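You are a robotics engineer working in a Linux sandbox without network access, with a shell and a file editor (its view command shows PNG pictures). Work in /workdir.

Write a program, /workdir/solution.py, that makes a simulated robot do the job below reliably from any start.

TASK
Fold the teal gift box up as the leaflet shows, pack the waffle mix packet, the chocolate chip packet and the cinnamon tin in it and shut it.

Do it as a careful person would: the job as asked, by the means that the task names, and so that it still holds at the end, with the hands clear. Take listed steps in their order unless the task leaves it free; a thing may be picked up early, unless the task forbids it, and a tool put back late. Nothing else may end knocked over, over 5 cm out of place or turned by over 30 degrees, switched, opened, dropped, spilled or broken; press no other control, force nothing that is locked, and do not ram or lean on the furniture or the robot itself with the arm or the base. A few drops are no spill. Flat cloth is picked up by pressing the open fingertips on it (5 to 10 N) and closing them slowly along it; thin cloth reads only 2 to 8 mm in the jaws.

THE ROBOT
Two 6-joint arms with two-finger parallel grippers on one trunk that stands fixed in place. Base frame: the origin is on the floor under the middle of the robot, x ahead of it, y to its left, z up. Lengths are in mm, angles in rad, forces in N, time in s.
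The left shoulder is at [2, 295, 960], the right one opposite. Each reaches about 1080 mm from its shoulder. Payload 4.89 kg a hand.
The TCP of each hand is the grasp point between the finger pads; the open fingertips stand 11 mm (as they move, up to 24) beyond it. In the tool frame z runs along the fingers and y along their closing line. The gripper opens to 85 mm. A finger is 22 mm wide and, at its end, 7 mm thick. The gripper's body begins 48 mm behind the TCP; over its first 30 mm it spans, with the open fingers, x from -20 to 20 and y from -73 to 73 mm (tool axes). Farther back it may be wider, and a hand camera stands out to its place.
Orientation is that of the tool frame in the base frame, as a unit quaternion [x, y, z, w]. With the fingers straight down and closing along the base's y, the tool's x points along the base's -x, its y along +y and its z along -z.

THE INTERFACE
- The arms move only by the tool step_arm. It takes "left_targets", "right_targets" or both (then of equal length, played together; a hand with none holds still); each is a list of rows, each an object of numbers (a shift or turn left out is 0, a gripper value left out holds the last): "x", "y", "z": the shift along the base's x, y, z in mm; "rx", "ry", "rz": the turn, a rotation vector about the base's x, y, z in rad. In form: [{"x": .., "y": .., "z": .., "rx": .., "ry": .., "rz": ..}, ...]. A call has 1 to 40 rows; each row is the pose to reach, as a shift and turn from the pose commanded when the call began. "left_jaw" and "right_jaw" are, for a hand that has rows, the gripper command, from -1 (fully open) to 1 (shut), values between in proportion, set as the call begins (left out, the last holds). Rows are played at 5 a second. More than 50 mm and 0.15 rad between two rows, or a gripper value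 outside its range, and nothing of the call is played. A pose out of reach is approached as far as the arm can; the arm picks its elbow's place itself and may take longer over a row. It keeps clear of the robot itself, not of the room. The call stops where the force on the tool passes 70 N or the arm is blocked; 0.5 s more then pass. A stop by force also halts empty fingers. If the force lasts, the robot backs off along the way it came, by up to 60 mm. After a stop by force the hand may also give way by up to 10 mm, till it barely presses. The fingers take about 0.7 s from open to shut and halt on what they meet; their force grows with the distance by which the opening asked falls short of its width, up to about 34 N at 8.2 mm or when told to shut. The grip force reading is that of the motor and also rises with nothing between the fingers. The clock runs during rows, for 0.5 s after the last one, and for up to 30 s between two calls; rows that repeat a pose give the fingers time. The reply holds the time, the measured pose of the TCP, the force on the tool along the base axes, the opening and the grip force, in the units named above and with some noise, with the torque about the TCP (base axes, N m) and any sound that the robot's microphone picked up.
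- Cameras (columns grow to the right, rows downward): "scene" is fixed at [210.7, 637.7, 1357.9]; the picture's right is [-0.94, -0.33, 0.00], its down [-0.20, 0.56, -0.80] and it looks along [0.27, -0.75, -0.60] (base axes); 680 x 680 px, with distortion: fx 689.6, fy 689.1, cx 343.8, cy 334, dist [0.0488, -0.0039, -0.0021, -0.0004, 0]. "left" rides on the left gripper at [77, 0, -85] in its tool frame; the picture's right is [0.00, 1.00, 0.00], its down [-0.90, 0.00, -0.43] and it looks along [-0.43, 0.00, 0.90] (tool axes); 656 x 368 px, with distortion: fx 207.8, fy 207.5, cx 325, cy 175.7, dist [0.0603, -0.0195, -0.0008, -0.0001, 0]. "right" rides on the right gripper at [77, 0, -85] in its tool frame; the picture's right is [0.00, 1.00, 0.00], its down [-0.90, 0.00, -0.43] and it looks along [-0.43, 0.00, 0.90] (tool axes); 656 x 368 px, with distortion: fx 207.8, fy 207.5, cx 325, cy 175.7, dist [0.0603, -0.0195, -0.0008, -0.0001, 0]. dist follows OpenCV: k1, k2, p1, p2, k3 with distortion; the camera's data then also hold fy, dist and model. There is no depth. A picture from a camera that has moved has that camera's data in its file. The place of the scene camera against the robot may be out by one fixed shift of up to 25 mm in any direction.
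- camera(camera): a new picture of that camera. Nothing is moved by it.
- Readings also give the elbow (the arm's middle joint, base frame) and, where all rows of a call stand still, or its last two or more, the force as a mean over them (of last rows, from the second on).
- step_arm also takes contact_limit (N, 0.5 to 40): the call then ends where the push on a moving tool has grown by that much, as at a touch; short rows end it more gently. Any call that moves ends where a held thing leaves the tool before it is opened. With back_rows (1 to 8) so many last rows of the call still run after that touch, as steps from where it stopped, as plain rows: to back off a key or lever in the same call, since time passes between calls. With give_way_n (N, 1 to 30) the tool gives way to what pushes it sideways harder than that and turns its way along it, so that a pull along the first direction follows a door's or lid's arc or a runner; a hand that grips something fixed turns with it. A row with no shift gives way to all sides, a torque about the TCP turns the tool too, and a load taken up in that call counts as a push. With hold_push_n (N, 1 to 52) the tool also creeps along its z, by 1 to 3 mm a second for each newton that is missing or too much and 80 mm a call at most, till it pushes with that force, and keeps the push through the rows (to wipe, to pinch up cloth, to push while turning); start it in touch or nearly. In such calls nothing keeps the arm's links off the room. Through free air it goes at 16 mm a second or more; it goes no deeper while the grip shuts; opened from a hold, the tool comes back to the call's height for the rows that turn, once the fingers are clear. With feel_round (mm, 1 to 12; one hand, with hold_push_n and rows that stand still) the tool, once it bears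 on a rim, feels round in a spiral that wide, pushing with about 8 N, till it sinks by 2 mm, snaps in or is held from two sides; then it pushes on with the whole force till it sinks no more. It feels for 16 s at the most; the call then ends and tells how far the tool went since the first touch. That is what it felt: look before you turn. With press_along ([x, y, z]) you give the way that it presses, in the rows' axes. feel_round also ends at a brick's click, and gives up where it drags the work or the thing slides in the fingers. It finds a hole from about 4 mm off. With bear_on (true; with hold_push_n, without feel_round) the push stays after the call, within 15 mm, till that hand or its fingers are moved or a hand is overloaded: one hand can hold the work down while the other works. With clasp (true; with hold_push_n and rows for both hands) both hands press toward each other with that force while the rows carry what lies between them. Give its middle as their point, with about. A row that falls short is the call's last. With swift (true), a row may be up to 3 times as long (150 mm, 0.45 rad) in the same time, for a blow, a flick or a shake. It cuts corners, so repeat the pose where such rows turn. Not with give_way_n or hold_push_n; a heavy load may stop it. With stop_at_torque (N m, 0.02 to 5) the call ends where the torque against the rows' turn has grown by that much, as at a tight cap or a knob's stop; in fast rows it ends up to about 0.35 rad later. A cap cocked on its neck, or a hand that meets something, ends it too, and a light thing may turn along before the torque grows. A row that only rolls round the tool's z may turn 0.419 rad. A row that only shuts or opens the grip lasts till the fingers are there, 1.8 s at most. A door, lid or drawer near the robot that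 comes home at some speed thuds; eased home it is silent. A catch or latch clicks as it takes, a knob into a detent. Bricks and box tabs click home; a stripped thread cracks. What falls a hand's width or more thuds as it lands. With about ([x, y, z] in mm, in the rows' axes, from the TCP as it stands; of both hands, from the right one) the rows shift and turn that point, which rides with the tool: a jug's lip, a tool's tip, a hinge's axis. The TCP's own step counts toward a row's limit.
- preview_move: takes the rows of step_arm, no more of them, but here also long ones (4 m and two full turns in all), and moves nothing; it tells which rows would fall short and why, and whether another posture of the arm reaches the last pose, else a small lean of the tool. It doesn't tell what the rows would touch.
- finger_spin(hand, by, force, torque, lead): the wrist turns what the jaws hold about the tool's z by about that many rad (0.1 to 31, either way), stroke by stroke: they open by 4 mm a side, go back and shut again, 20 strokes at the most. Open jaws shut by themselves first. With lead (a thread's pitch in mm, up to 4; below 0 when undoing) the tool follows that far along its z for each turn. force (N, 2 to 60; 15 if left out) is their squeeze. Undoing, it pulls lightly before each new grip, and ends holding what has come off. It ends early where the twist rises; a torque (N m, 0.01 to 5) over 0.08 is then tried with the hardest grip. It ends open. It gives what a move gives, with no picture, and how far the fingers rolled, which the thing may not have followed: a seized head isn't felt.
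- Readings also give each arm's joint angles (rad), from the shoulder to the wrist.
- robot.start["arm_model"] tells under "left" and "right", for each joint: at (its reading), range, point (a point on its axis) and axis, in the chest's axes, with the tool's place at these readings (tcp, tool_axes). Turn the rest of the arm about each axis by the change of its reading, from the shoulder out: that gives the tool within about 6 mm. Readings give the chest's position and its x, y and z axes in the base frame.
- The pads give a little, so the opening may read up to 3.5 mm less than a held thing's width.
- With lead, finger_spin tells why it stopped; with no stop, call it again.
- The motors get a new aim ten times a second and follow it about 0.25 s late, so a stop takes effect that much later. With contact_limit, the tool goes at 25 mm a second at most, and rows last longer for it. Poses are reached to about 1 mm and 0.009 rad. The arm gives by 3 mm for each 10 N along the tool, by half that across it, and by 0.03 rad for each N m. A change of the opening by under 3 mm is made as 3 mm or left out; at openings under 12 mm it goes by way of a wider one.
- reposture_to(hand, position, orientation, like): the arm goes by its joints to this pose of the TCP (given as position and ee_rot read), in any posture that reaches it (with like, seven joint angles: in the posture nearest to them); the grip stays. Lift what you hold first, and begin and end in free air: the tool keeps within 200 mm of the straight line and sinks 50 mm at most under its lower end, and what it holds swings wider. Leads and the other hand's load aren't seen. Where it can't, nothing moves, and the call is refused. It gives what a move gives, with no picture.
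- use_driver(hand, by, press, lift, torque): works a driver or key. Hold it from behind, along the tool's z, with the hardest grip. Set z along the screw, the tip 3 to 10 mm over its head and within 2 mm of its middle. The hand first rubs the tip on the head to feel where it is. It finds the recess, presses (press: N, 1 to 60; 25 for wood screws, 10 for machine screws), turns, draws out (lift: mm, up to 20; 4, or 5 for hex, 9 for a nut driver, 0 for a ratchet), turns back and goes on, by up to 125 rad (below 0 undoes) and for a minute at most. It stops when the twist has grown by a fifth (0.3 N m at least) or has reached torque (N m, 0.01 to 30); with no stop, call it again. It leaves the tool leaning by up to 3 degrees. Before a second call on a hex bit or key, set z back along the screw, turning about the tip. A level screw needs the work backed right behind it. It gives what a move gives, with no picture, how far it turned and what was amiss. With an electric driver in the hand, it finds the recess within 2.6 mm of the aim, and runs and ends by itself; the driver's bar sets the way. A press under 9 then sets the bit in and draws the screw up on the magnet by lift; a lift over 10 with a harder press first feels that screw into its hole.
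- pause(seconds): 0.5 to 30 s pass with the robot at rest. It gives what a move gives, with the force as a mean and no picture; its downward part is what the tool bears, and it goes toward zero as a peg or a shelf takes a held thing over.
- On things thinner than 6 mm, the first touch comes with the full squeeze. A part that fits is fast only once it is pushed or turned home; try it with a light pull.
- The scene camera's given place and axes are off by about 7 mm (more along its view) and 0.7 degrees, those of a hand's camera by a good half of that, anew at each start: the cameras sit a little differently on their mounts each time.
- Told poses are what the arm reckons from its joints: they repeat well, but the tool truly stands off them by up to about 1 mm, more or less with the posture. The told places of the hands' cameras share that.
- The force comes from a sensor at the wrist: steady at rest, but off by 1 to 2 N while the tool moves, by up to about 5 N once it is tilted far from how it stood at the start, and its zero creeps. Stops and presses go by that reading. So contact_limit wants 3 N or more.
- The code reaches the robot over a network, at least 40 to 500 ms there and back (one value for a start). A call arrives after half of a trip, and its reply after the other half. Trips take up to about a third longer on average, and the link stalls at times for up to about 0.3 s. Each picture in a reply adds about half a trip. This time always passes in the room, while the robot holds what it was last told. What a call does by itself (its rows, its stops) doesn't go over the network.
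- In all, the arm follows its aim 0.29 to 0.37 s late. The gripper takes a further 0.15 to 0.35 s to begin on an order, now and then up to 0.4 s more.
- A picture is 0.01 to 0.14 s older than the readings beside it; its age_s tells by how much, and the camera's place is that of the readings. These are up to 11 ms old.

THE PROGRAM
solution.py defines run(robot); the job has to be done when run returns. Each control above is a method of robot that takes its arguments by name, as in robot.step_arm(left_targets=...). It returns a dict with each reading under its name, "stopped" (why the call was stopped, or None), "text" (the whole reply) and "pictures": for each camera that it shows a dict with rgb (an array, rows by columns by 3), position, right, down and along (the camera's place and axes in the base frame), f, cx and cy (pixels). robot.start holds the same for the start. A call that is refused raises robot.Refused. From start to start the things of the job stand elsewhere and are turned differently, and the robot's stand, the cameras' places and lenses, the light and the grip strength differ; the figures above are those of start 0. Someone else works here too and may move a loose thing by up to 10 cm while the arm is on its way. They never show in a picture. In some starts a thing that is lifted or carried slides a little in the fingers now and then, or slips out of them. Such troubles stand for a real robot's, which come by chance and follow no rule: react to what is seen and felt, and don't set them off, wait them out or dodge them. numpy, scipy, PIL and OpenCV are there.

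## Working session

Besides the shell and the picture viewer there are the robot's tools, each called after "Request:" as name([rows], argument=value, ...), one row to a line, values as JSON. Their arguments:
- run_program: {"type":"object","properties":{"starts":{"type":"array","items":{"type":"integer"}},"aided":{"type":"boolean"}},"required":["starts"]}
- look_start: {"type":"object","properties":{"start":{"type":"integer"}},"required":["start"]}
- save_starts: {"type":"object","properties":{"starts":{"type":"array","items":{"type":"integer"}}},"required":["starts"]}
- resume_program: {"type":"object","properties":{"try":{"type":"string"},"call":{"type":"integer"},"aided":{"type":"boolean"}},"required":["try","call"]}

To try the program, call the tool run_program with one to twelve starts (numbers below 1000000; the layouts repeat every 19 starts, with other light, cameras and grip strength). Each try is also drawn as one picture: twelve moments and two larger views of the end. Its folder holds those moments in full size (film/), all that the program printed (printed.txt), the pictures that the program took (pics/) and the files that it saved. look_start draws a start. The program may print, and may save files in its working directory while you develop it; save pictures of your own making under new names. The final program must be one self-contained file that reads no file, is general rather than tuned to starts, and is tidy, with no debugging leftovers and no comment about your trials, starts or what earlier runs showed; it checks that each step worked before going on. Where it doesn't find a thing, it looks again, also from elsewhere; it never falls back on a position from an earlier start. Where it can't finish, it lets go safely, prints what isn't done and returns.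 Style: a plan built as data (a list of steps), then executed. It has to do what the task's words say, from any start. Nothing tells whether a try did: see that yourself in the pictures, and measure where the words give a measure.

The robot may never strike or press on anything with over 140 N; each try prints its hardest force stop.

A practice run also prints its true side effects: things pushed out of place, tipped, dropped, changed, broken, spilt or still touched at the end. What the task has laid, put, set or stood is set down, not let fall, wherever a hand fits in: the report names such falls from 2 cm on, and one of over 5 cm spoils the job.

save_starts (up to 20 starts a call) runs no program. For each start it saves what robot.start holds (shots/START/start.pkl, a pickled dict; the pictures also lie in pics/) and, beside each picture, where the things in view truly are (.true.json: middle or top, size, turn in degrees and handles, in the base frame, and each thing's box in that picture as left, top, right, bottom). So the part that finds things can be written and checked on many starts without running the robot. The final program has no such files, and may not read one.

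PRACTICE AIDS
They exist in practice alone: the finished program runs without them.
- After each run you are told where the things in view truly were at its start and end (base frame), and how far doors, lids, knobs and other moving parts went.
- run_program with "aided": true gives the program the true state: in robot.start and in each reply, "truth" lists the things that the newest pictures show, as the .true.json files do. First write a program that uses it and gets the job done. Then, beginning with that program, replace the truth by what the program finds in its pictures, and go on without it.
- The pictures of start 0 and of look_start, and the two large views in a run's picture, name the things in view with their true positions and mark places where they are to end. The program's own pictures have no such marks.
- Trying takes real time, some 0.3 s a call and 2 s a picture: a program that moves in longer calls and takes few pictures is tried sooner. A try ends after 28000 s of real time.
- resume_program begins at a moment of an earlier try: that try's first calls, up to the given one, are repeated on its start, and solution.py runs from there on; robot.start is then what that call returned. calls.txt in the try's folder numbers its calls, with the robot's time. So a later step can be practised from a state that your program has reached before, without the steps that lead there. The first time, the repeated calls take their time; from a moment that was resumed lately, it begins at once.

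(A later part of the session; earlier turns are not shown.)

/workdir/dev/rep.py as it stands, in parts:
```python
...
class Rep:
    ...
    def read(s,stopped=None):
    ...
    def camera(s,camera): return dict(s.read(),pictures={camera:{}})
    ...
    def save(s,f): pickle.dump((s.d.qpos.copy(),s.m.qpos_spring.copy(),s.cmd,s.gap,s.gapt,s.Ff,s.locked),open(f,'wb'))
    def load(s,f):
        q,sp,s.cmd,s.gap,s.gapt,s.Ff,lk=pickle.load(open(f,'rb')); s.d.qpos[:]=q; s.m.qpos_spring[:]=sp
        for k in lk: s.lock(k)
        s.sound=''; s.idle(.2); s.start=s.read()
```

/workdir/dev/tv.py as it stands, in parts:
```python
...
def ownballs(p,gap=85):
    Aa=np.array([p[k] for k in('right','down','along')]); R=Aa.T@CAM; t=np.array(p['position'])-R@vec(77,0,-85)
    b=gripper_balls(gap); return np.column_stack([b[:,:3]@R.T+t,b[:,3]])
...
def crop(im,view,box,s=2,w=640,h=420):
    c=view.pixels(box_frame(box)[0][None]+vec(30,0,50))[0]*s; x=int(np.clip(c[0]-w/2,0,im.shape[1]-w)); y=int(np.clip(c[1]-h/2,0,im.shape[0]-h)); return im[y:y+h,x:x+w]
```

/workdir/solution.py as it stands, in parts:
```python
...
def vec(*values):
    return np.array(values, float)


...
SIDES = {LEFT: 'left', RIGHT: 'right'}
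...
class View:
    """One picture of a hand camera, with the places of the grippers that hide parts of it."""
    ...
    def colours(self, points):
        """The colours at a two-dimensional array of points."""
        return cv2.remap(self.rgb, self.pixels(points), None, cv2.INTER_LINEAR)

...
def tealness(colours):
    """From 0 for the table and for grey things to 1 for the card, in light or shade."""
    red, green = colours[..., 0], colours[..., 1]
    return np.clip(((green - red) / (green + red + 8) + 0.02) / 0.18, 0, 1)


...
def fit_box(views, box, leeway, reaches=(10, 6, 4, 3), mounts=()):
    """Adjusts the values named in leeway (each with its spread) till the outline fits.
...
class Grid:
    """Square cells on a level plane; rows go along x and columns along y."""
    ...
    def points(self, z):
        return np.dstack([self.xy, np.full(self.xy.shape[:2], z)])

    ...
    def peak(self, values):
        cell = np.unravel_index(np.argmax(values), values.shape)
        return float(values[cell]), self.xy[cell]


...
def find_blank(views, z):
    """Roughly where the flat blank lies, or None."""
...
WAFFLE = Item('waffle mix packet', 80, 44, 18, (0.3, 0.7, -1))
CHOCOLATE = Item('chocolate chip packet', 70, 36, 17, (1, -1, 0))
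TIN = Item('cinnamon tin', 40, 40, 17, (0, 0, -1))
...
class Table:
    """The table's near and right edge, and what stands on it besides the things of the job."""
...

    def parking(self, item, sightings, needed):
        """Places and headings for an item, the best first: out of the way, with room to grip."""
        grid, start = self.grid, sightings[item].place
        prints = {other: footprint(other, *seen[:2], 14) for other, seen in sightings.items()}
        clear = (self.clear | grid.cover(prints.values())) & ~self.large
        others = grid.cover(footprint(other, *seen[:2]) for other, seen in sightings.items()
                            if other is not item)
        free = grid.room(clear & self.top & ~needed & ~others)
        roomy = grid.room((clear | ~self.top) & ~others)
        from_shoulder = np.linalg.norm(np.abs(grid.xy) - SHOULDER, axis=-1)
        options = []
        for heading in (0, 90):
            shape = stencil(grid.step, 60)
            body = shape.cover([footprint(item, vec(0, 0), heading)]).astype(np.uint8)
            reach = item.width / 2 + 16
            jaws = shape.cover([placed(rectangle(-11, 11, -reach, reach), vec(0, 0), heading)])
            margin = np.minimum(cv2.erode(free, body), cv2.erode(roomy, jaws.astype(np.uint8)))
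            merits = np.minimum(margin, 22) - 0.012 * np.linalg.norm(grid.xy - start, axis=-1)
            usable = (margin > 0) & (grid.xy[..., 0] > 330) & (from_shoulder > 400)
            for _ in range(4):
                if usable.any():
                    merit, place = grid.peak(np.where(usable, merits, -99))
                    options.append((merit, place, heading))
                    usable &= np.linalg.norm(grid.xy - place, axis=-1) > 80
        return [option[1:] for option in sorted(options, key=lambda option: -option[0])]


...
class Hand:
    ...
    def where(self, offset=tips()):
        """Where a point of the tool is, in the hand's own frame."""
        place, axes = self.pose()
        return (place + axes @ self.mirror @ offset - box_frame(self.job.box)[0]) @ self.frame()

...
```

```bash
cd /workdir; ls runs/067_start1011 runs/067_start1011/film; ls runs/067_start1011/pics | tail -40; grep -n "" runs/067_start1011/calls.txt | tail -110 | cut -c1-160 | head -50
```

```text
runs/067_start1011:
calls.txt
film
film.png
pics
printed.txt
solution.py

runs/067_start1011/film:
00_0s.png
01_27s.png
02_99s.png
03_128s.png
04_165s.png
05_208s.png
06_291s.png
07_364s.png
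08_455s.png
09_563s.png
10_777s.png
11_907s.png
486_left.json
486_left.png
488_right.json
488_right.png
491_right.json
491_right.png
494_left.json
494_left.png
496_left.json
496_left.png
498_left.json
498_left.png
502_right.json
502_right.png
504_right.json
504_right.png
506_right.json
506_right.png
509_left.json
509_left.png
512_right.json
512_right.png
515_left.json
515_left.png
517_left.json
517_left.png
519_left.json
519_left.png
521_left.json
521_left.png
523_right.json
523_right.png
525_right.json
525_right.png
527_right.json
527_right.png
529_left.json
529_left.png
531_left.json
531_left.png
374:374 742.0 s step_arm
375:375 744.8 s step_arm
376:376 745.1 s camera
377:377 747.9 s step_arm
378:378 749.3 s step_arm
379:379 749.5 s camera
380:380 752.3 s step_arm
381:381 752.6 s camera
382:382 754.7 s step_arm
383:383 754.9 s camera
384:384 757.1 s step_arm
385:385 757.3 s camera
386:386 761.2 s step_arm
387:387 761.4 s camera
388:388 763.7 s step_arm
389:389 763.9 s camera
390:390 766.2 s step_arm
391:391 766.5 s camera
392:392 768.8 s step_arm
393:393 769.0 s camera
394:394 771.4 s step_arm
395:395 771.6 s camera
396:396 774.4 s step_arm
397:397 774.6 s camera
398:398 777.2 s step_arm
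399:399 780.1 s step_arm
400:400 780.3 s camera
401:401 782.7 s step_arm
402:402 786.1 s step_arm
403:403 786.3 s camera
404:404 788.5 s step_arm
405:405 788.7 s camera
406:406 790.9 s step_arm
407:407 791.1 s camera
408:408 792.9 s step_arm
409:409 797.2 s step_arm
410:410 797.4 s camera
411:411 799.6 s step_arm
412:412 799.8 s camera
413:413 802.0 s step_arm
414:414 802.2 s camera
415:415 805.3 s step_arm
416:416 807.3 s step_arm
417:417 807.6 s camera
418:418 809.4 s step_arm
419:419 813.3 s step_arm
420:420 813.5 s camera
421:421 817.3 s step_arm
422:422 818.8 s step_arm
423:423 819.0 s camera
```

View /workdir/runs/067_start1011/film.png

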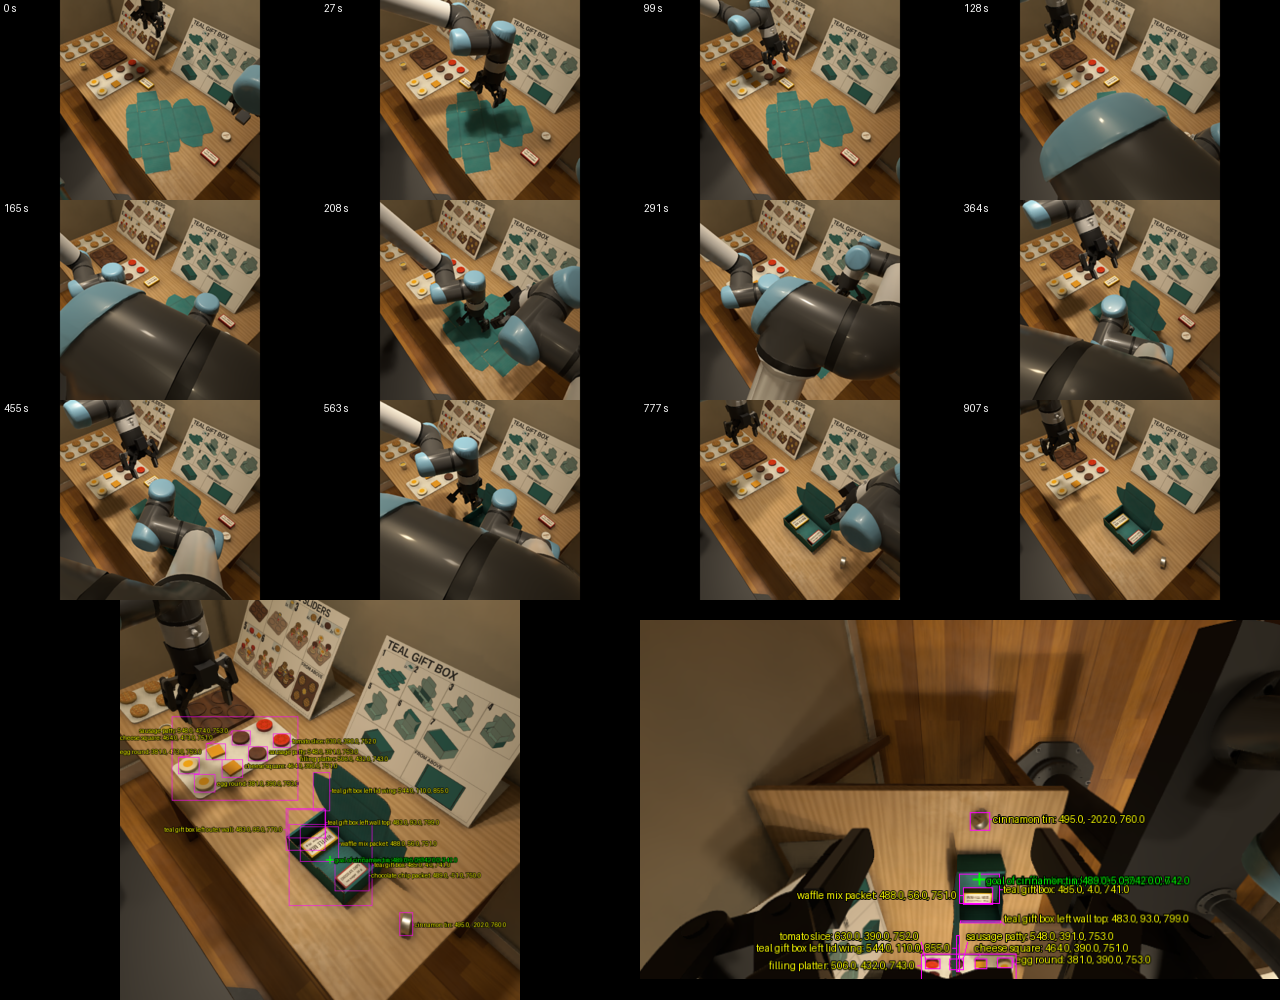

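View /workdir/runs/067_start1021/film.png

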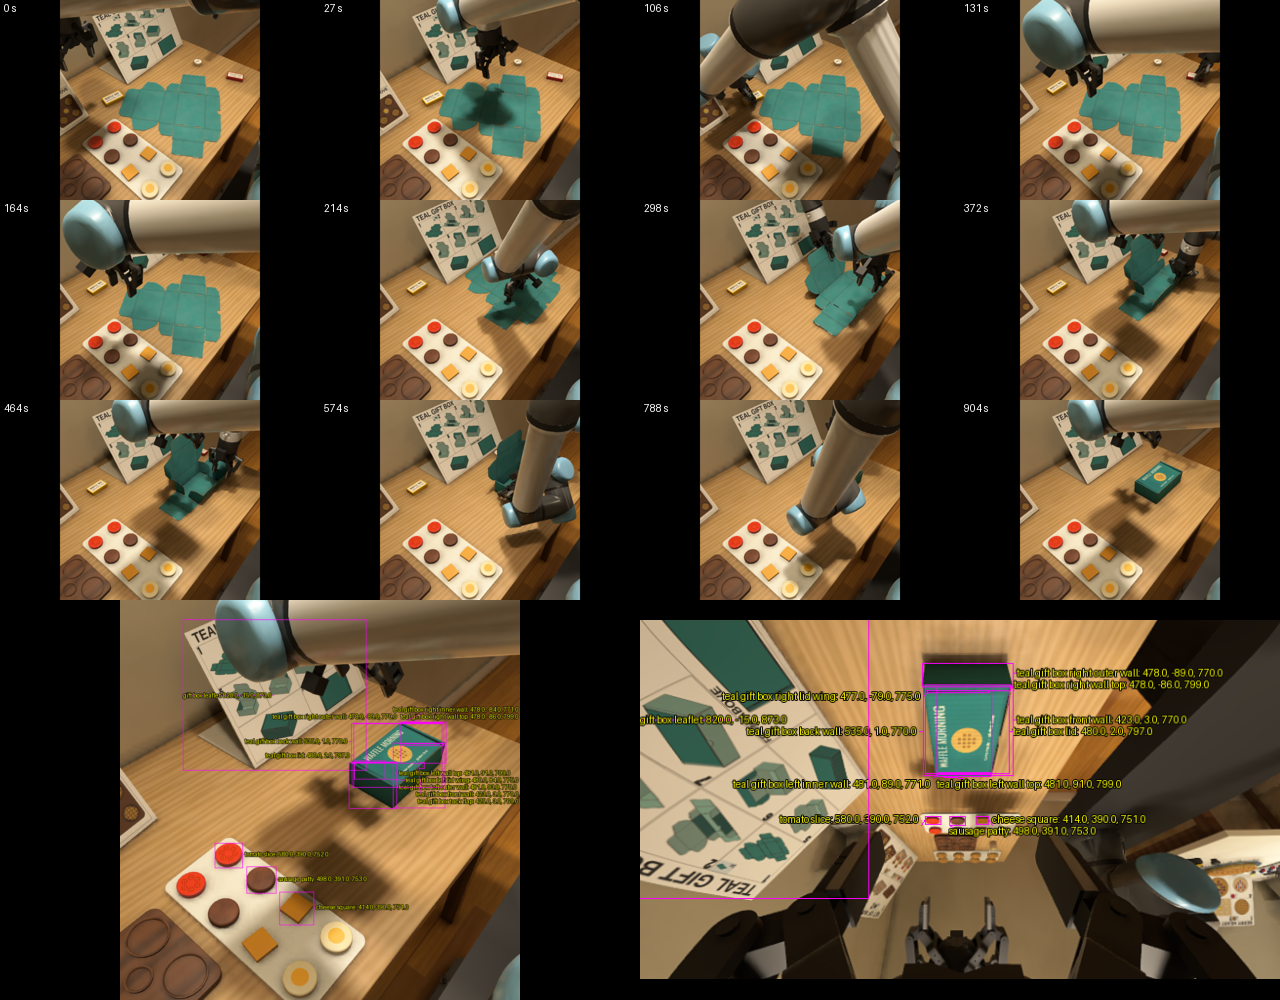

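```bash
cd /workdir && cat > tmp/contents.py <<'E'
import sys,glob,json,re,numpy as np
from PIL import Image,ImageDraw
run=sys.argv[1]; ds=sorted(glob.glob(f'runs/{run}_start*'))
W,H=300,240; out=Image.new('RGB',(4*W,((len(ds)+3)//4)*H))
for k,d in enumerate(ds):
    fs=sorted(glob.glob(d+'/pics/*_left.json')+glob.glob(d+'/pics/*_right.json'),key=lambda f:int(re.findall(r'/(\d+)_[lr]',f)[-1]))
    c=[f for f in fs if abs(json.load(open(f))['position'][2]-1085)<6]
    im=Image.open(c[-1].replace('.json','.png')).convert('RGB').crop((250,30,400,150)).resize((W,H),Image.BICUBIC)
    a=np.asarray(im).astype(float); im=Image.fromarray((255*(a/255)**0.7).astype(np.uint8))
    ImageDraw.Draw(im).text((3,3),d.split('start')[1]+' '+c[-1].split('/')[-1],fill='yellow'); out.paste(im,(k%4*W,k//4*H))
out.save('tmp/contents.png')
E
python3 tmp/contents.py 067; sed -n 345,380p runs/067_start1011/calls.txt | tr '\n' ';'; python3 - <<'E'
import glob,json,re
fs=sorted(glob.glob('/workdir/runs/067_start1011/pics/*.json'),key=lambda f:int(re.findall(r'/(\d+)_[lrs]',f)[-1]))
for f in fs[-72:-48]:
    j=json.load(open(f)); print(f.split('/')[-1],[round(x) for x in j['position']],[round(x,2) for x in j['along']])
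E
```

```text
345 696.1 s step_arm;346 699.5 s step_arm;347 701.1 s step_arm;348 702.3 s step_arm;349 705.0 s step_arm;350 707.5 s step_arm;351 707.7 s camera;352 710.7 s step_arm;353 710.9 s camera;354 713.4 s step_arm;355 715.4 s step_arm;356 715.7 s camera;357 717.9 s step_arm;358 721.3 s step_arm;359 721.6 s camera;360 723.7 s step_arm;361 723.9 s camera;362 726.1 s step_arm;363 726.3 s camera;364 728.1 s step_arm;365 731.7 s step_arm;366 731.9 s camera;367 734.0 s step_arm;368 734.3 s camera;369 736.4 s step_arm;370 736.7 s camera;371 738.9 s step_arm;372 740.4 s step_arm;373 740.6 s camera;374 742.0 s step_arm;375 744.8 s step_arm;376 745.1 s camera;377 747.9 s step_arm;378 749.3 s step_arm;379 749.5 s camera;380 752.3 s step_arm;249_right.json [489, -230, 1060] [-0.0, 0.82, -0.57]
289_left.json [487, 238, 1059] [0.0, -0.83, -0.56]
292_right.json [489, -232, 1060] [0.0, 0.82, -0.57]
293_left.json [487, 238, 1059] [0.0, -0.83, -0.56]
294_right.json [489, -232, 1060] [0.0, 0.82, -0.57]
303_left.json [400, 180, 892] [0.44, -0.64, -0.63]
318_left.json [486, 239, 1058] [0.01, -0.82, -0.57]
326_left.json [480, 275, 923] [0.69, 0.02, -0.73]
335_right.json [489, -231, 1059] [0.01, 0.82, -0.57]
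348_left.json [478, 56, 1084] [-0.0, -0.43, -0.9]
355_right.json [723, -286, 925] [0.01, 0.69, -0.73]
363_left.json [494, 240, 1060] [-0.01, -0.82, -0.57]
377_right.json [481, -51, 1084] [-0.01, 0.43, -0.9]
383_right.json [540, -258, 925] [0.59, 0.34, -0.73]
395_left.json [490, 240, 1060] [0.02, -0.82, -0.57]
397_right.json [502, -230, 1058] [-0.02, 0.82, -0.57]
400_right.json [484, -246, 1098] [0.0, 0.43, -0.9]
403_left.json [431, 11, 1099] [-0.01, -0.43, -0.9]
405_left.json [431, 181, 1099] [-0.01, -0.43, -0.9]
407_left.json [431, 351, 1099] [-0.01, -0.43, -0.9]
410_right.json [430, -10, 1098] [0.0, 0.43, -0.9]
412_right.json [429, -180, 1098] [0.0, 0.43, -0.9]
415_right.json [430, -350, 1098] [0.0, 0.43, -0.9]
418_left.json [507, 421, 1099] [-0.01, -0.43, -0.9]
```

View /workdir/tmp/contents.png

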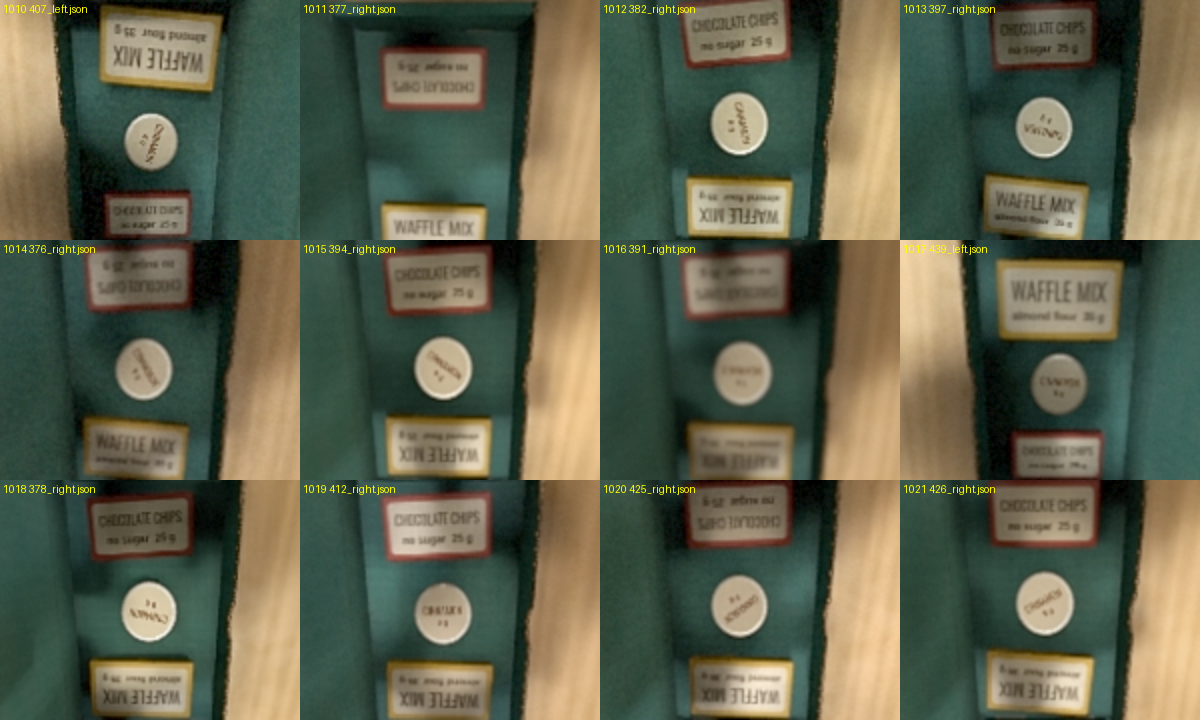

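```bash
cd /workdir; cat dev/tv.py; python3 - <<'E'
import glob,json,re,numpy as np
from PIL import Image,ImageDraw
d='/workdir/runs/067_start1011/pics/'
out=Image.new('RGB',(1200,600)); k=0
fs=sorted(glob.glob(d+'*_left.json')+glob.glob(d+'*_right.json'),key=lambda f:int(re.findall(r'/(\d+)_[lr]',f)[-1]))
seen=[]
for f in fs:
    n=int(re.findall(r'/(\d+)_[lr]',f)[-1])
    if n<395 or k>=8: continue
    j=json.load(open(f)); P=np.array([495,-202,760.])-j['position']; x,y,z=(P@j[a] for a in ('right','down','along'))
    c=j['cx']+j['f']*x/z; r=j['cy']+j['f']*y/z
    if z<0 or not(30<c<626 and 25<r<260) or np.linalg.norm(P)>430: continue
    im=Image.open(f.replace('.json','.png')).convert('RGB').crop((int(c-35),int(r-35),int(c+35),int(r+35))).resize((300,300),Image.BICUBIC)
    ImageDraw.Draw(im).text((3,3),f.split('/')[-1]+str(np.round(-P)),fill='blue'); out.paste(im,(k%4*300,k//4*300)); k+=1
out.save('/workdir/tmp/edge.png')
E
```

```text
"""offline helpers"""
import pickle,sys,json,glob,time
exec(''.join(open(f'dev/{n}.py').read() for n in('p0_geom','p1_vision','p2_scene') if glob.glob(f'dev/{n}.py')))
STS=(19,20,22,25,28,29,31,32,33,35,36,37)
CAM=np.array([[0,1,0],[-.9,0,-.43],[-.43,0,.9]]); CAM=unit(CAM)
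def ownballs(p,gap=85):
    Aa=np.array([p[k] for k in('right','down','along')]); R=Aa.T@CAM; t=np.array(p['position'])-R@vec(77,0,-85)
    b=gripper_balls(gap); return np.column_stack([b[:,:3]@R.T+t,b[:,3]])
def load38(st):
    d=pickle.load(open(f'runs/038_start{st}/data.pkl','rb')); M={'L':np.zeros(6),'R':np.zeros(6)}
    V={n:View(p,M['L' if n[0]=='L' or n=='waf' else 'R'],ownballs(p)) for n,p in d['pics'].items() if n!='S'}
    return V,M,d['truth']
def truebox(T):
    b=T['teal gift box']; P=np.array([T[n]['pivot'] for n in('tuck flap','front wall') if n in T])
    return flat_box(b['centre'][0],b['centre'][1],740.,b['yaw']+90)
def overlay(view,box,s=2,reach=3):
    im=cv2.resize(view.rgb[...,::-1],None,fx=s,fy=s,interpolation=cv2.INTER_CUBIC).clip(0,255).astype(np.uint8)
    g=view.place()[0]+300*view.ray_grid(8)
    for q in view.pixels(g[~view.shows(g)]): cv2.circle(im,tuple(int(c) for c in (q+.5)*s),1,(255,0,255),-1)
    R,t=panel_frames(box); P=np.einsum('nij,nj->ni',R[EDGE_OWNER],EDGE_PLACE)+t[EDGE_OWNER]
    for q in view.pixels(P): cv2.circle(im,tuple(int(c) for c in (q+.5)*s),0,(255,255,255),-1)
    ch,pl,w,planes,_=find_edges(view,box,reach); eye,ax=view.place()
    P=np.einsum('nij,nj->ni',R[EDGE_OWNER[ch]],pl)+t[EDGE_OWNER[ch]]; m=np.einsum('ni,ni->n',(P-eye)@ax.T,planes)
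    for q,k,e in zip(view.pixels(P),w,m): cv2.circle(im,tuple(int(c) for c in (q+.5)*s),1,(0,0,255) if abs(e)>1.2 else (0,255,0) if k==1 else (0,255,255),-1)
    return im
def drawtable(t,b,seen,moved,need):
    g=t.grid; im=np.zeros(t.top.shape+(3,),np.uint8); im[t.top]=(60,60,60); im[t.clear]=(120,170,200); im[need&t.clear]=(90,120,140); im[t.large]=(230,230,230)
    im=np.ascontiguousarray(cv2.resize(im,None,fx=1.4,fy=1.4,interpolation=0))
    def pl(o,c): cv2.polylines(im,[np.round((np.asarray(o)-g.low)[:,::-1]/g.step*1.4).astype(np.int32)],True,c)
    for o in blank_outlines(vec(b['x'],b['y']),b['heading']): pl(o,(120,120,0))
    s=t.stations()
    for o in blank_outlines(s[0],0): pl(o,(0,110,0))
    pl(placed(rectangle(-56,56,-91,91),s[2],0),(255,0,0))
    for it,q in seen.items(): pl(footprint(it,*q[:2]),(0,0,255))
    for it,q in moved.items(): pl(footprint(it,*q[:2]),(255,0,255))
    return np.ascontiguousarray(im[::-1,::-1])
def loadlook(f):
    d=pickle.load(open(f,'rb')); V=[]
    for s in d['views']:
        v=View.__new__(View); vars(v).update(s); v.rgb=v.rgb.astype(np.float32); V.append(v)
    T=d['truth']; tb=dict(d['box'])
    for n in CREASES:
        if n in T: tb[n]=T[n]['now']
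    return V,d['prior'],d['box'],tb,T
def crop(im,view,box,s=2,w=640,h=420):
    c=view.pixels(box_frame(box)[0][None]+vec(30,0,50))[0]*s; x=int(np.clip(c[0]-w/2,0,im.shape[1]-w)); y=int(np.clip(c[1]-h/2,0,im.shape[0]-h)); return im[y:y+h,x:x+w]
```

View /workdir/tmp/edge.png

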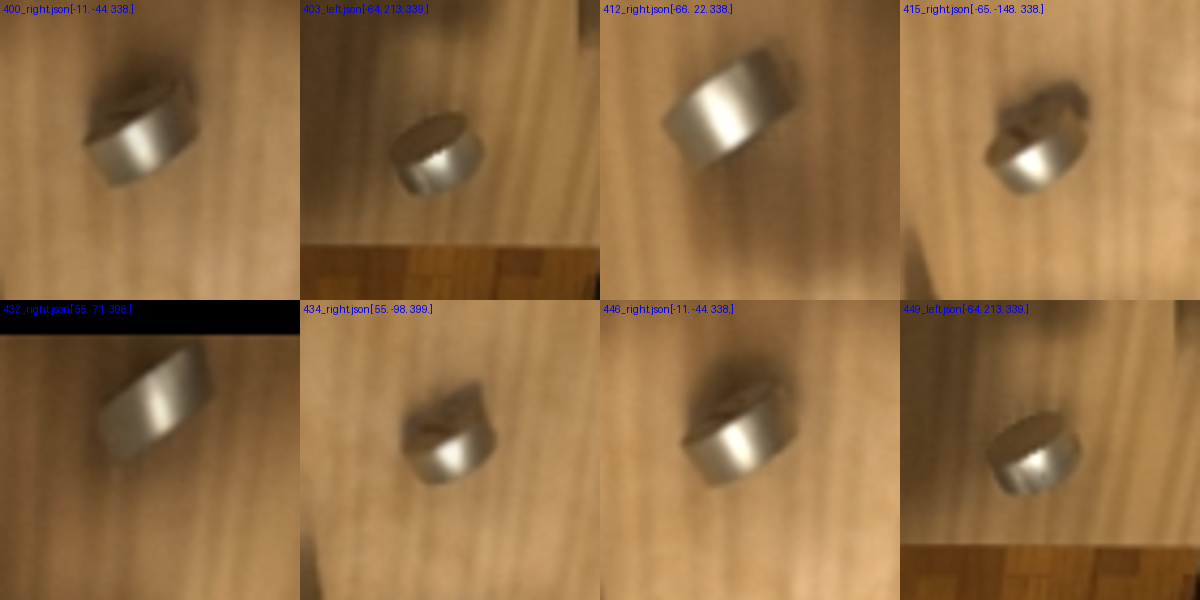

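```bash
cd /workdir && cat > tmp/mk_replay.py <<'E'
def run(robot):
    s = robot.start
    print({k: s[k] for k in s if k.startswith('right_') and 'joint' not in k})
    print(s.get('text', '')[-600:])
    for c in ('scene', 'right', 'left'):
        r = robot.camera(camera=c)
        t = r.get('truth'); t = t.get('things', t) if isinstance(t, dict) else t
        print(c, [x for x in t or [] if 'tin' in x['name'].split()])
E
cp tmp/mk_replay.py solution.py; python3 - <<'E'
from PIL import Image
d='/workdir/runs/067_start1011/pics/'
a=Image.open(d+'395_left.png').crop((230,40,420,180)).resize((760,560),Image.BICUBIC); a.save('/workdir/tmp/a.png')
E
sed -n 336,352p runs/067_start1011/calls.txt
```

```text
336 682.0 s step_arm
337 682.2 s preview_move
338 684.9 s step_arm
339 686.7 s step_arm
340 687.0 s camera
341 688.4 s step_arm
342 690.0 s step_arm
343 692.4 s step_arm
344 694.9 s step_arm
345 696.1 s step_arm
346 699.5 s step_arm
347 701.1 s step_arm
348 702.3 s step_arm
349 705.0 s step_arm
350 707.5 s step_arm
351 707.7 s camera
352 710.7 s step_arm
```

View /workdir/tmp/a.png

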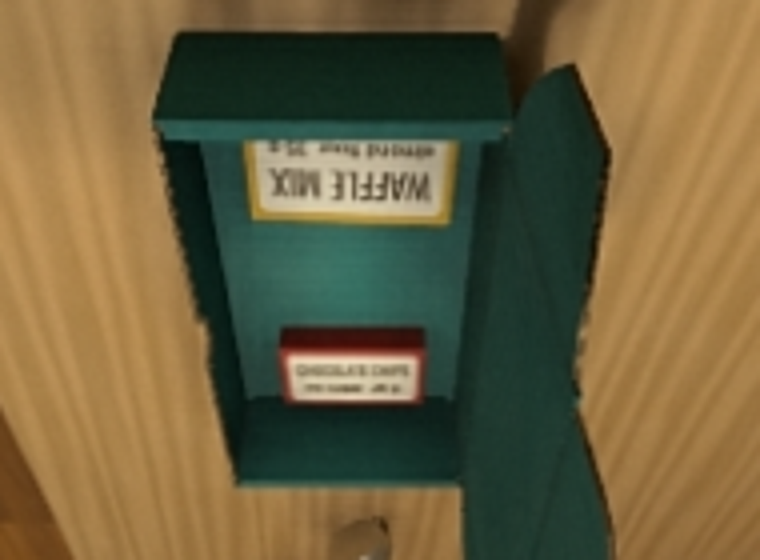

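```bash
cd /workdir && cp tmp/final_1642.py solution.py && cat > tmp/state1011.py <<'E'
import re; exec(open('dev/tv.py').read())
from PIL import Image
d='runs/067_start1011/pics/'
M={'left':np.zeros(6),'right':np.zeros(6)}
def load(f):
    j=json.load(open(f)); j['rgb']=np.asarray(Image.open(f.replace('.json','.png')).convert('RGB'))
    return View(j,M[re.findall(r'_(left|right)',f)[0]],ownballs(j))
fs=sorted(glob.glob(d+'*_left.json')+glob.glob(d+'*_right.json'),key=lambda f:int(re.findall(r'/(\d+)_[lr]',f)[-1]))
fs=[f for f in fs if not f.split('/')[-1].startswith('000')]
print([f.split('/')[-1] for f in fs[:11]])
views=[load(f) for f in fs[:10]]
box=find_blank(views,740.)
fit=fit_box(views,box,dict(x=20,y=20,heading=5),(14,10,6,4,3),list(M.values())); print(fit.share,fit.box['x'],fit.box['y'],M)
t=Table(views,fit.box)
n,c,st=pickle.load(open(glob.glob('runs/061_start99/state14_*.pkl')[0],'rb'))
st['table']={k:(np.packbits(v),v.shape) if isinstance(v,np.ndarray) else v for k,v in vars(t).items() if k!='grid'}
st['box'].update(x=485.,y=4.,heading=2.,z=740.)
st['sightings']={WAFFLE.name:(vec(488,56),0,.5),CHOCOLATE.name:(vec(489,-51),1,.5),TIN.name:(vec(484,-203),0,0)}
st['hands']={k:(M[SIDES[k]],None,None) for k in (1,-1)}; st['reply']=None
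pickle.dump((14,353,st),open('tmp/state14_1011.pkl','wb')); print(st['extra'],t.near,t.right,t.left)
ims=[]
for n in('400_right','412_right','403_left','415_right','432_right','434_right'):
    v=load(d+n+'.json'); g=Grid(vec(495,-202)-100,vec(495,-202)+100,1)
    c=np.log(v.colours(g.points(740+34))+6); grey=c[...,2]-c[...,0]; grey-=np.median(grey)
    b=cv2.GaussianBlur(grey,(0,0),4); print(n,g.peak(np.where(tealness(np.exp(c))<.3,b,0)*(np.linalg.norm(g.xy-(495,-202),axis=-1)<40)),np.quantile(b,[.1,.9]).round(2))
    ims.append(np.vstack([np.exp(c).clip(0,255),np.repeat((grey*400+60).clip(0,255)[...,None],3,2)]))
Image.fromarray(np.hstack(ims).astype(np.uint8)).save('tmp/a.png')
E
python3 tmp/state1011.py
```

```text
['004_left.json', '006_left.json', '008_left.json', '012_right.json', '015_right.json', '017_right.json', '021_left.json', '023_left.json', '027_right.json', '030_right.json', '042_left.json']
0.9970942299709423 449.14239272284743 67.77145166144084 {'left': array([ 2.9,  0.1,  0.5, -0. , -0.7,  0.2]), 'right': array([ 2.1,  1.8, 10.1,  0.2, -0.3,  0.2])}
{'clicks': 2} 304.0 -264.0 364.0
400_right (0.4933425784111023, array([ 495., -201.])) [-0.9  0.1]
412_right (0.5825397968292236, array([ 494., -200.])) [-0.1  0.7]
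403_left (0.61029452085495, array([ 494., -200.])) [-0.6  0.1]
415_right (0.5174644589424133, array([ 494., -201.])) [-0.5  0.1]
432_right (0.6753175258636475, array([ 470., -233.])) [-0.2  0.7]
434_right (0.47214919328689575, array([ 496., -200.])) [-0.6  0.1]
```

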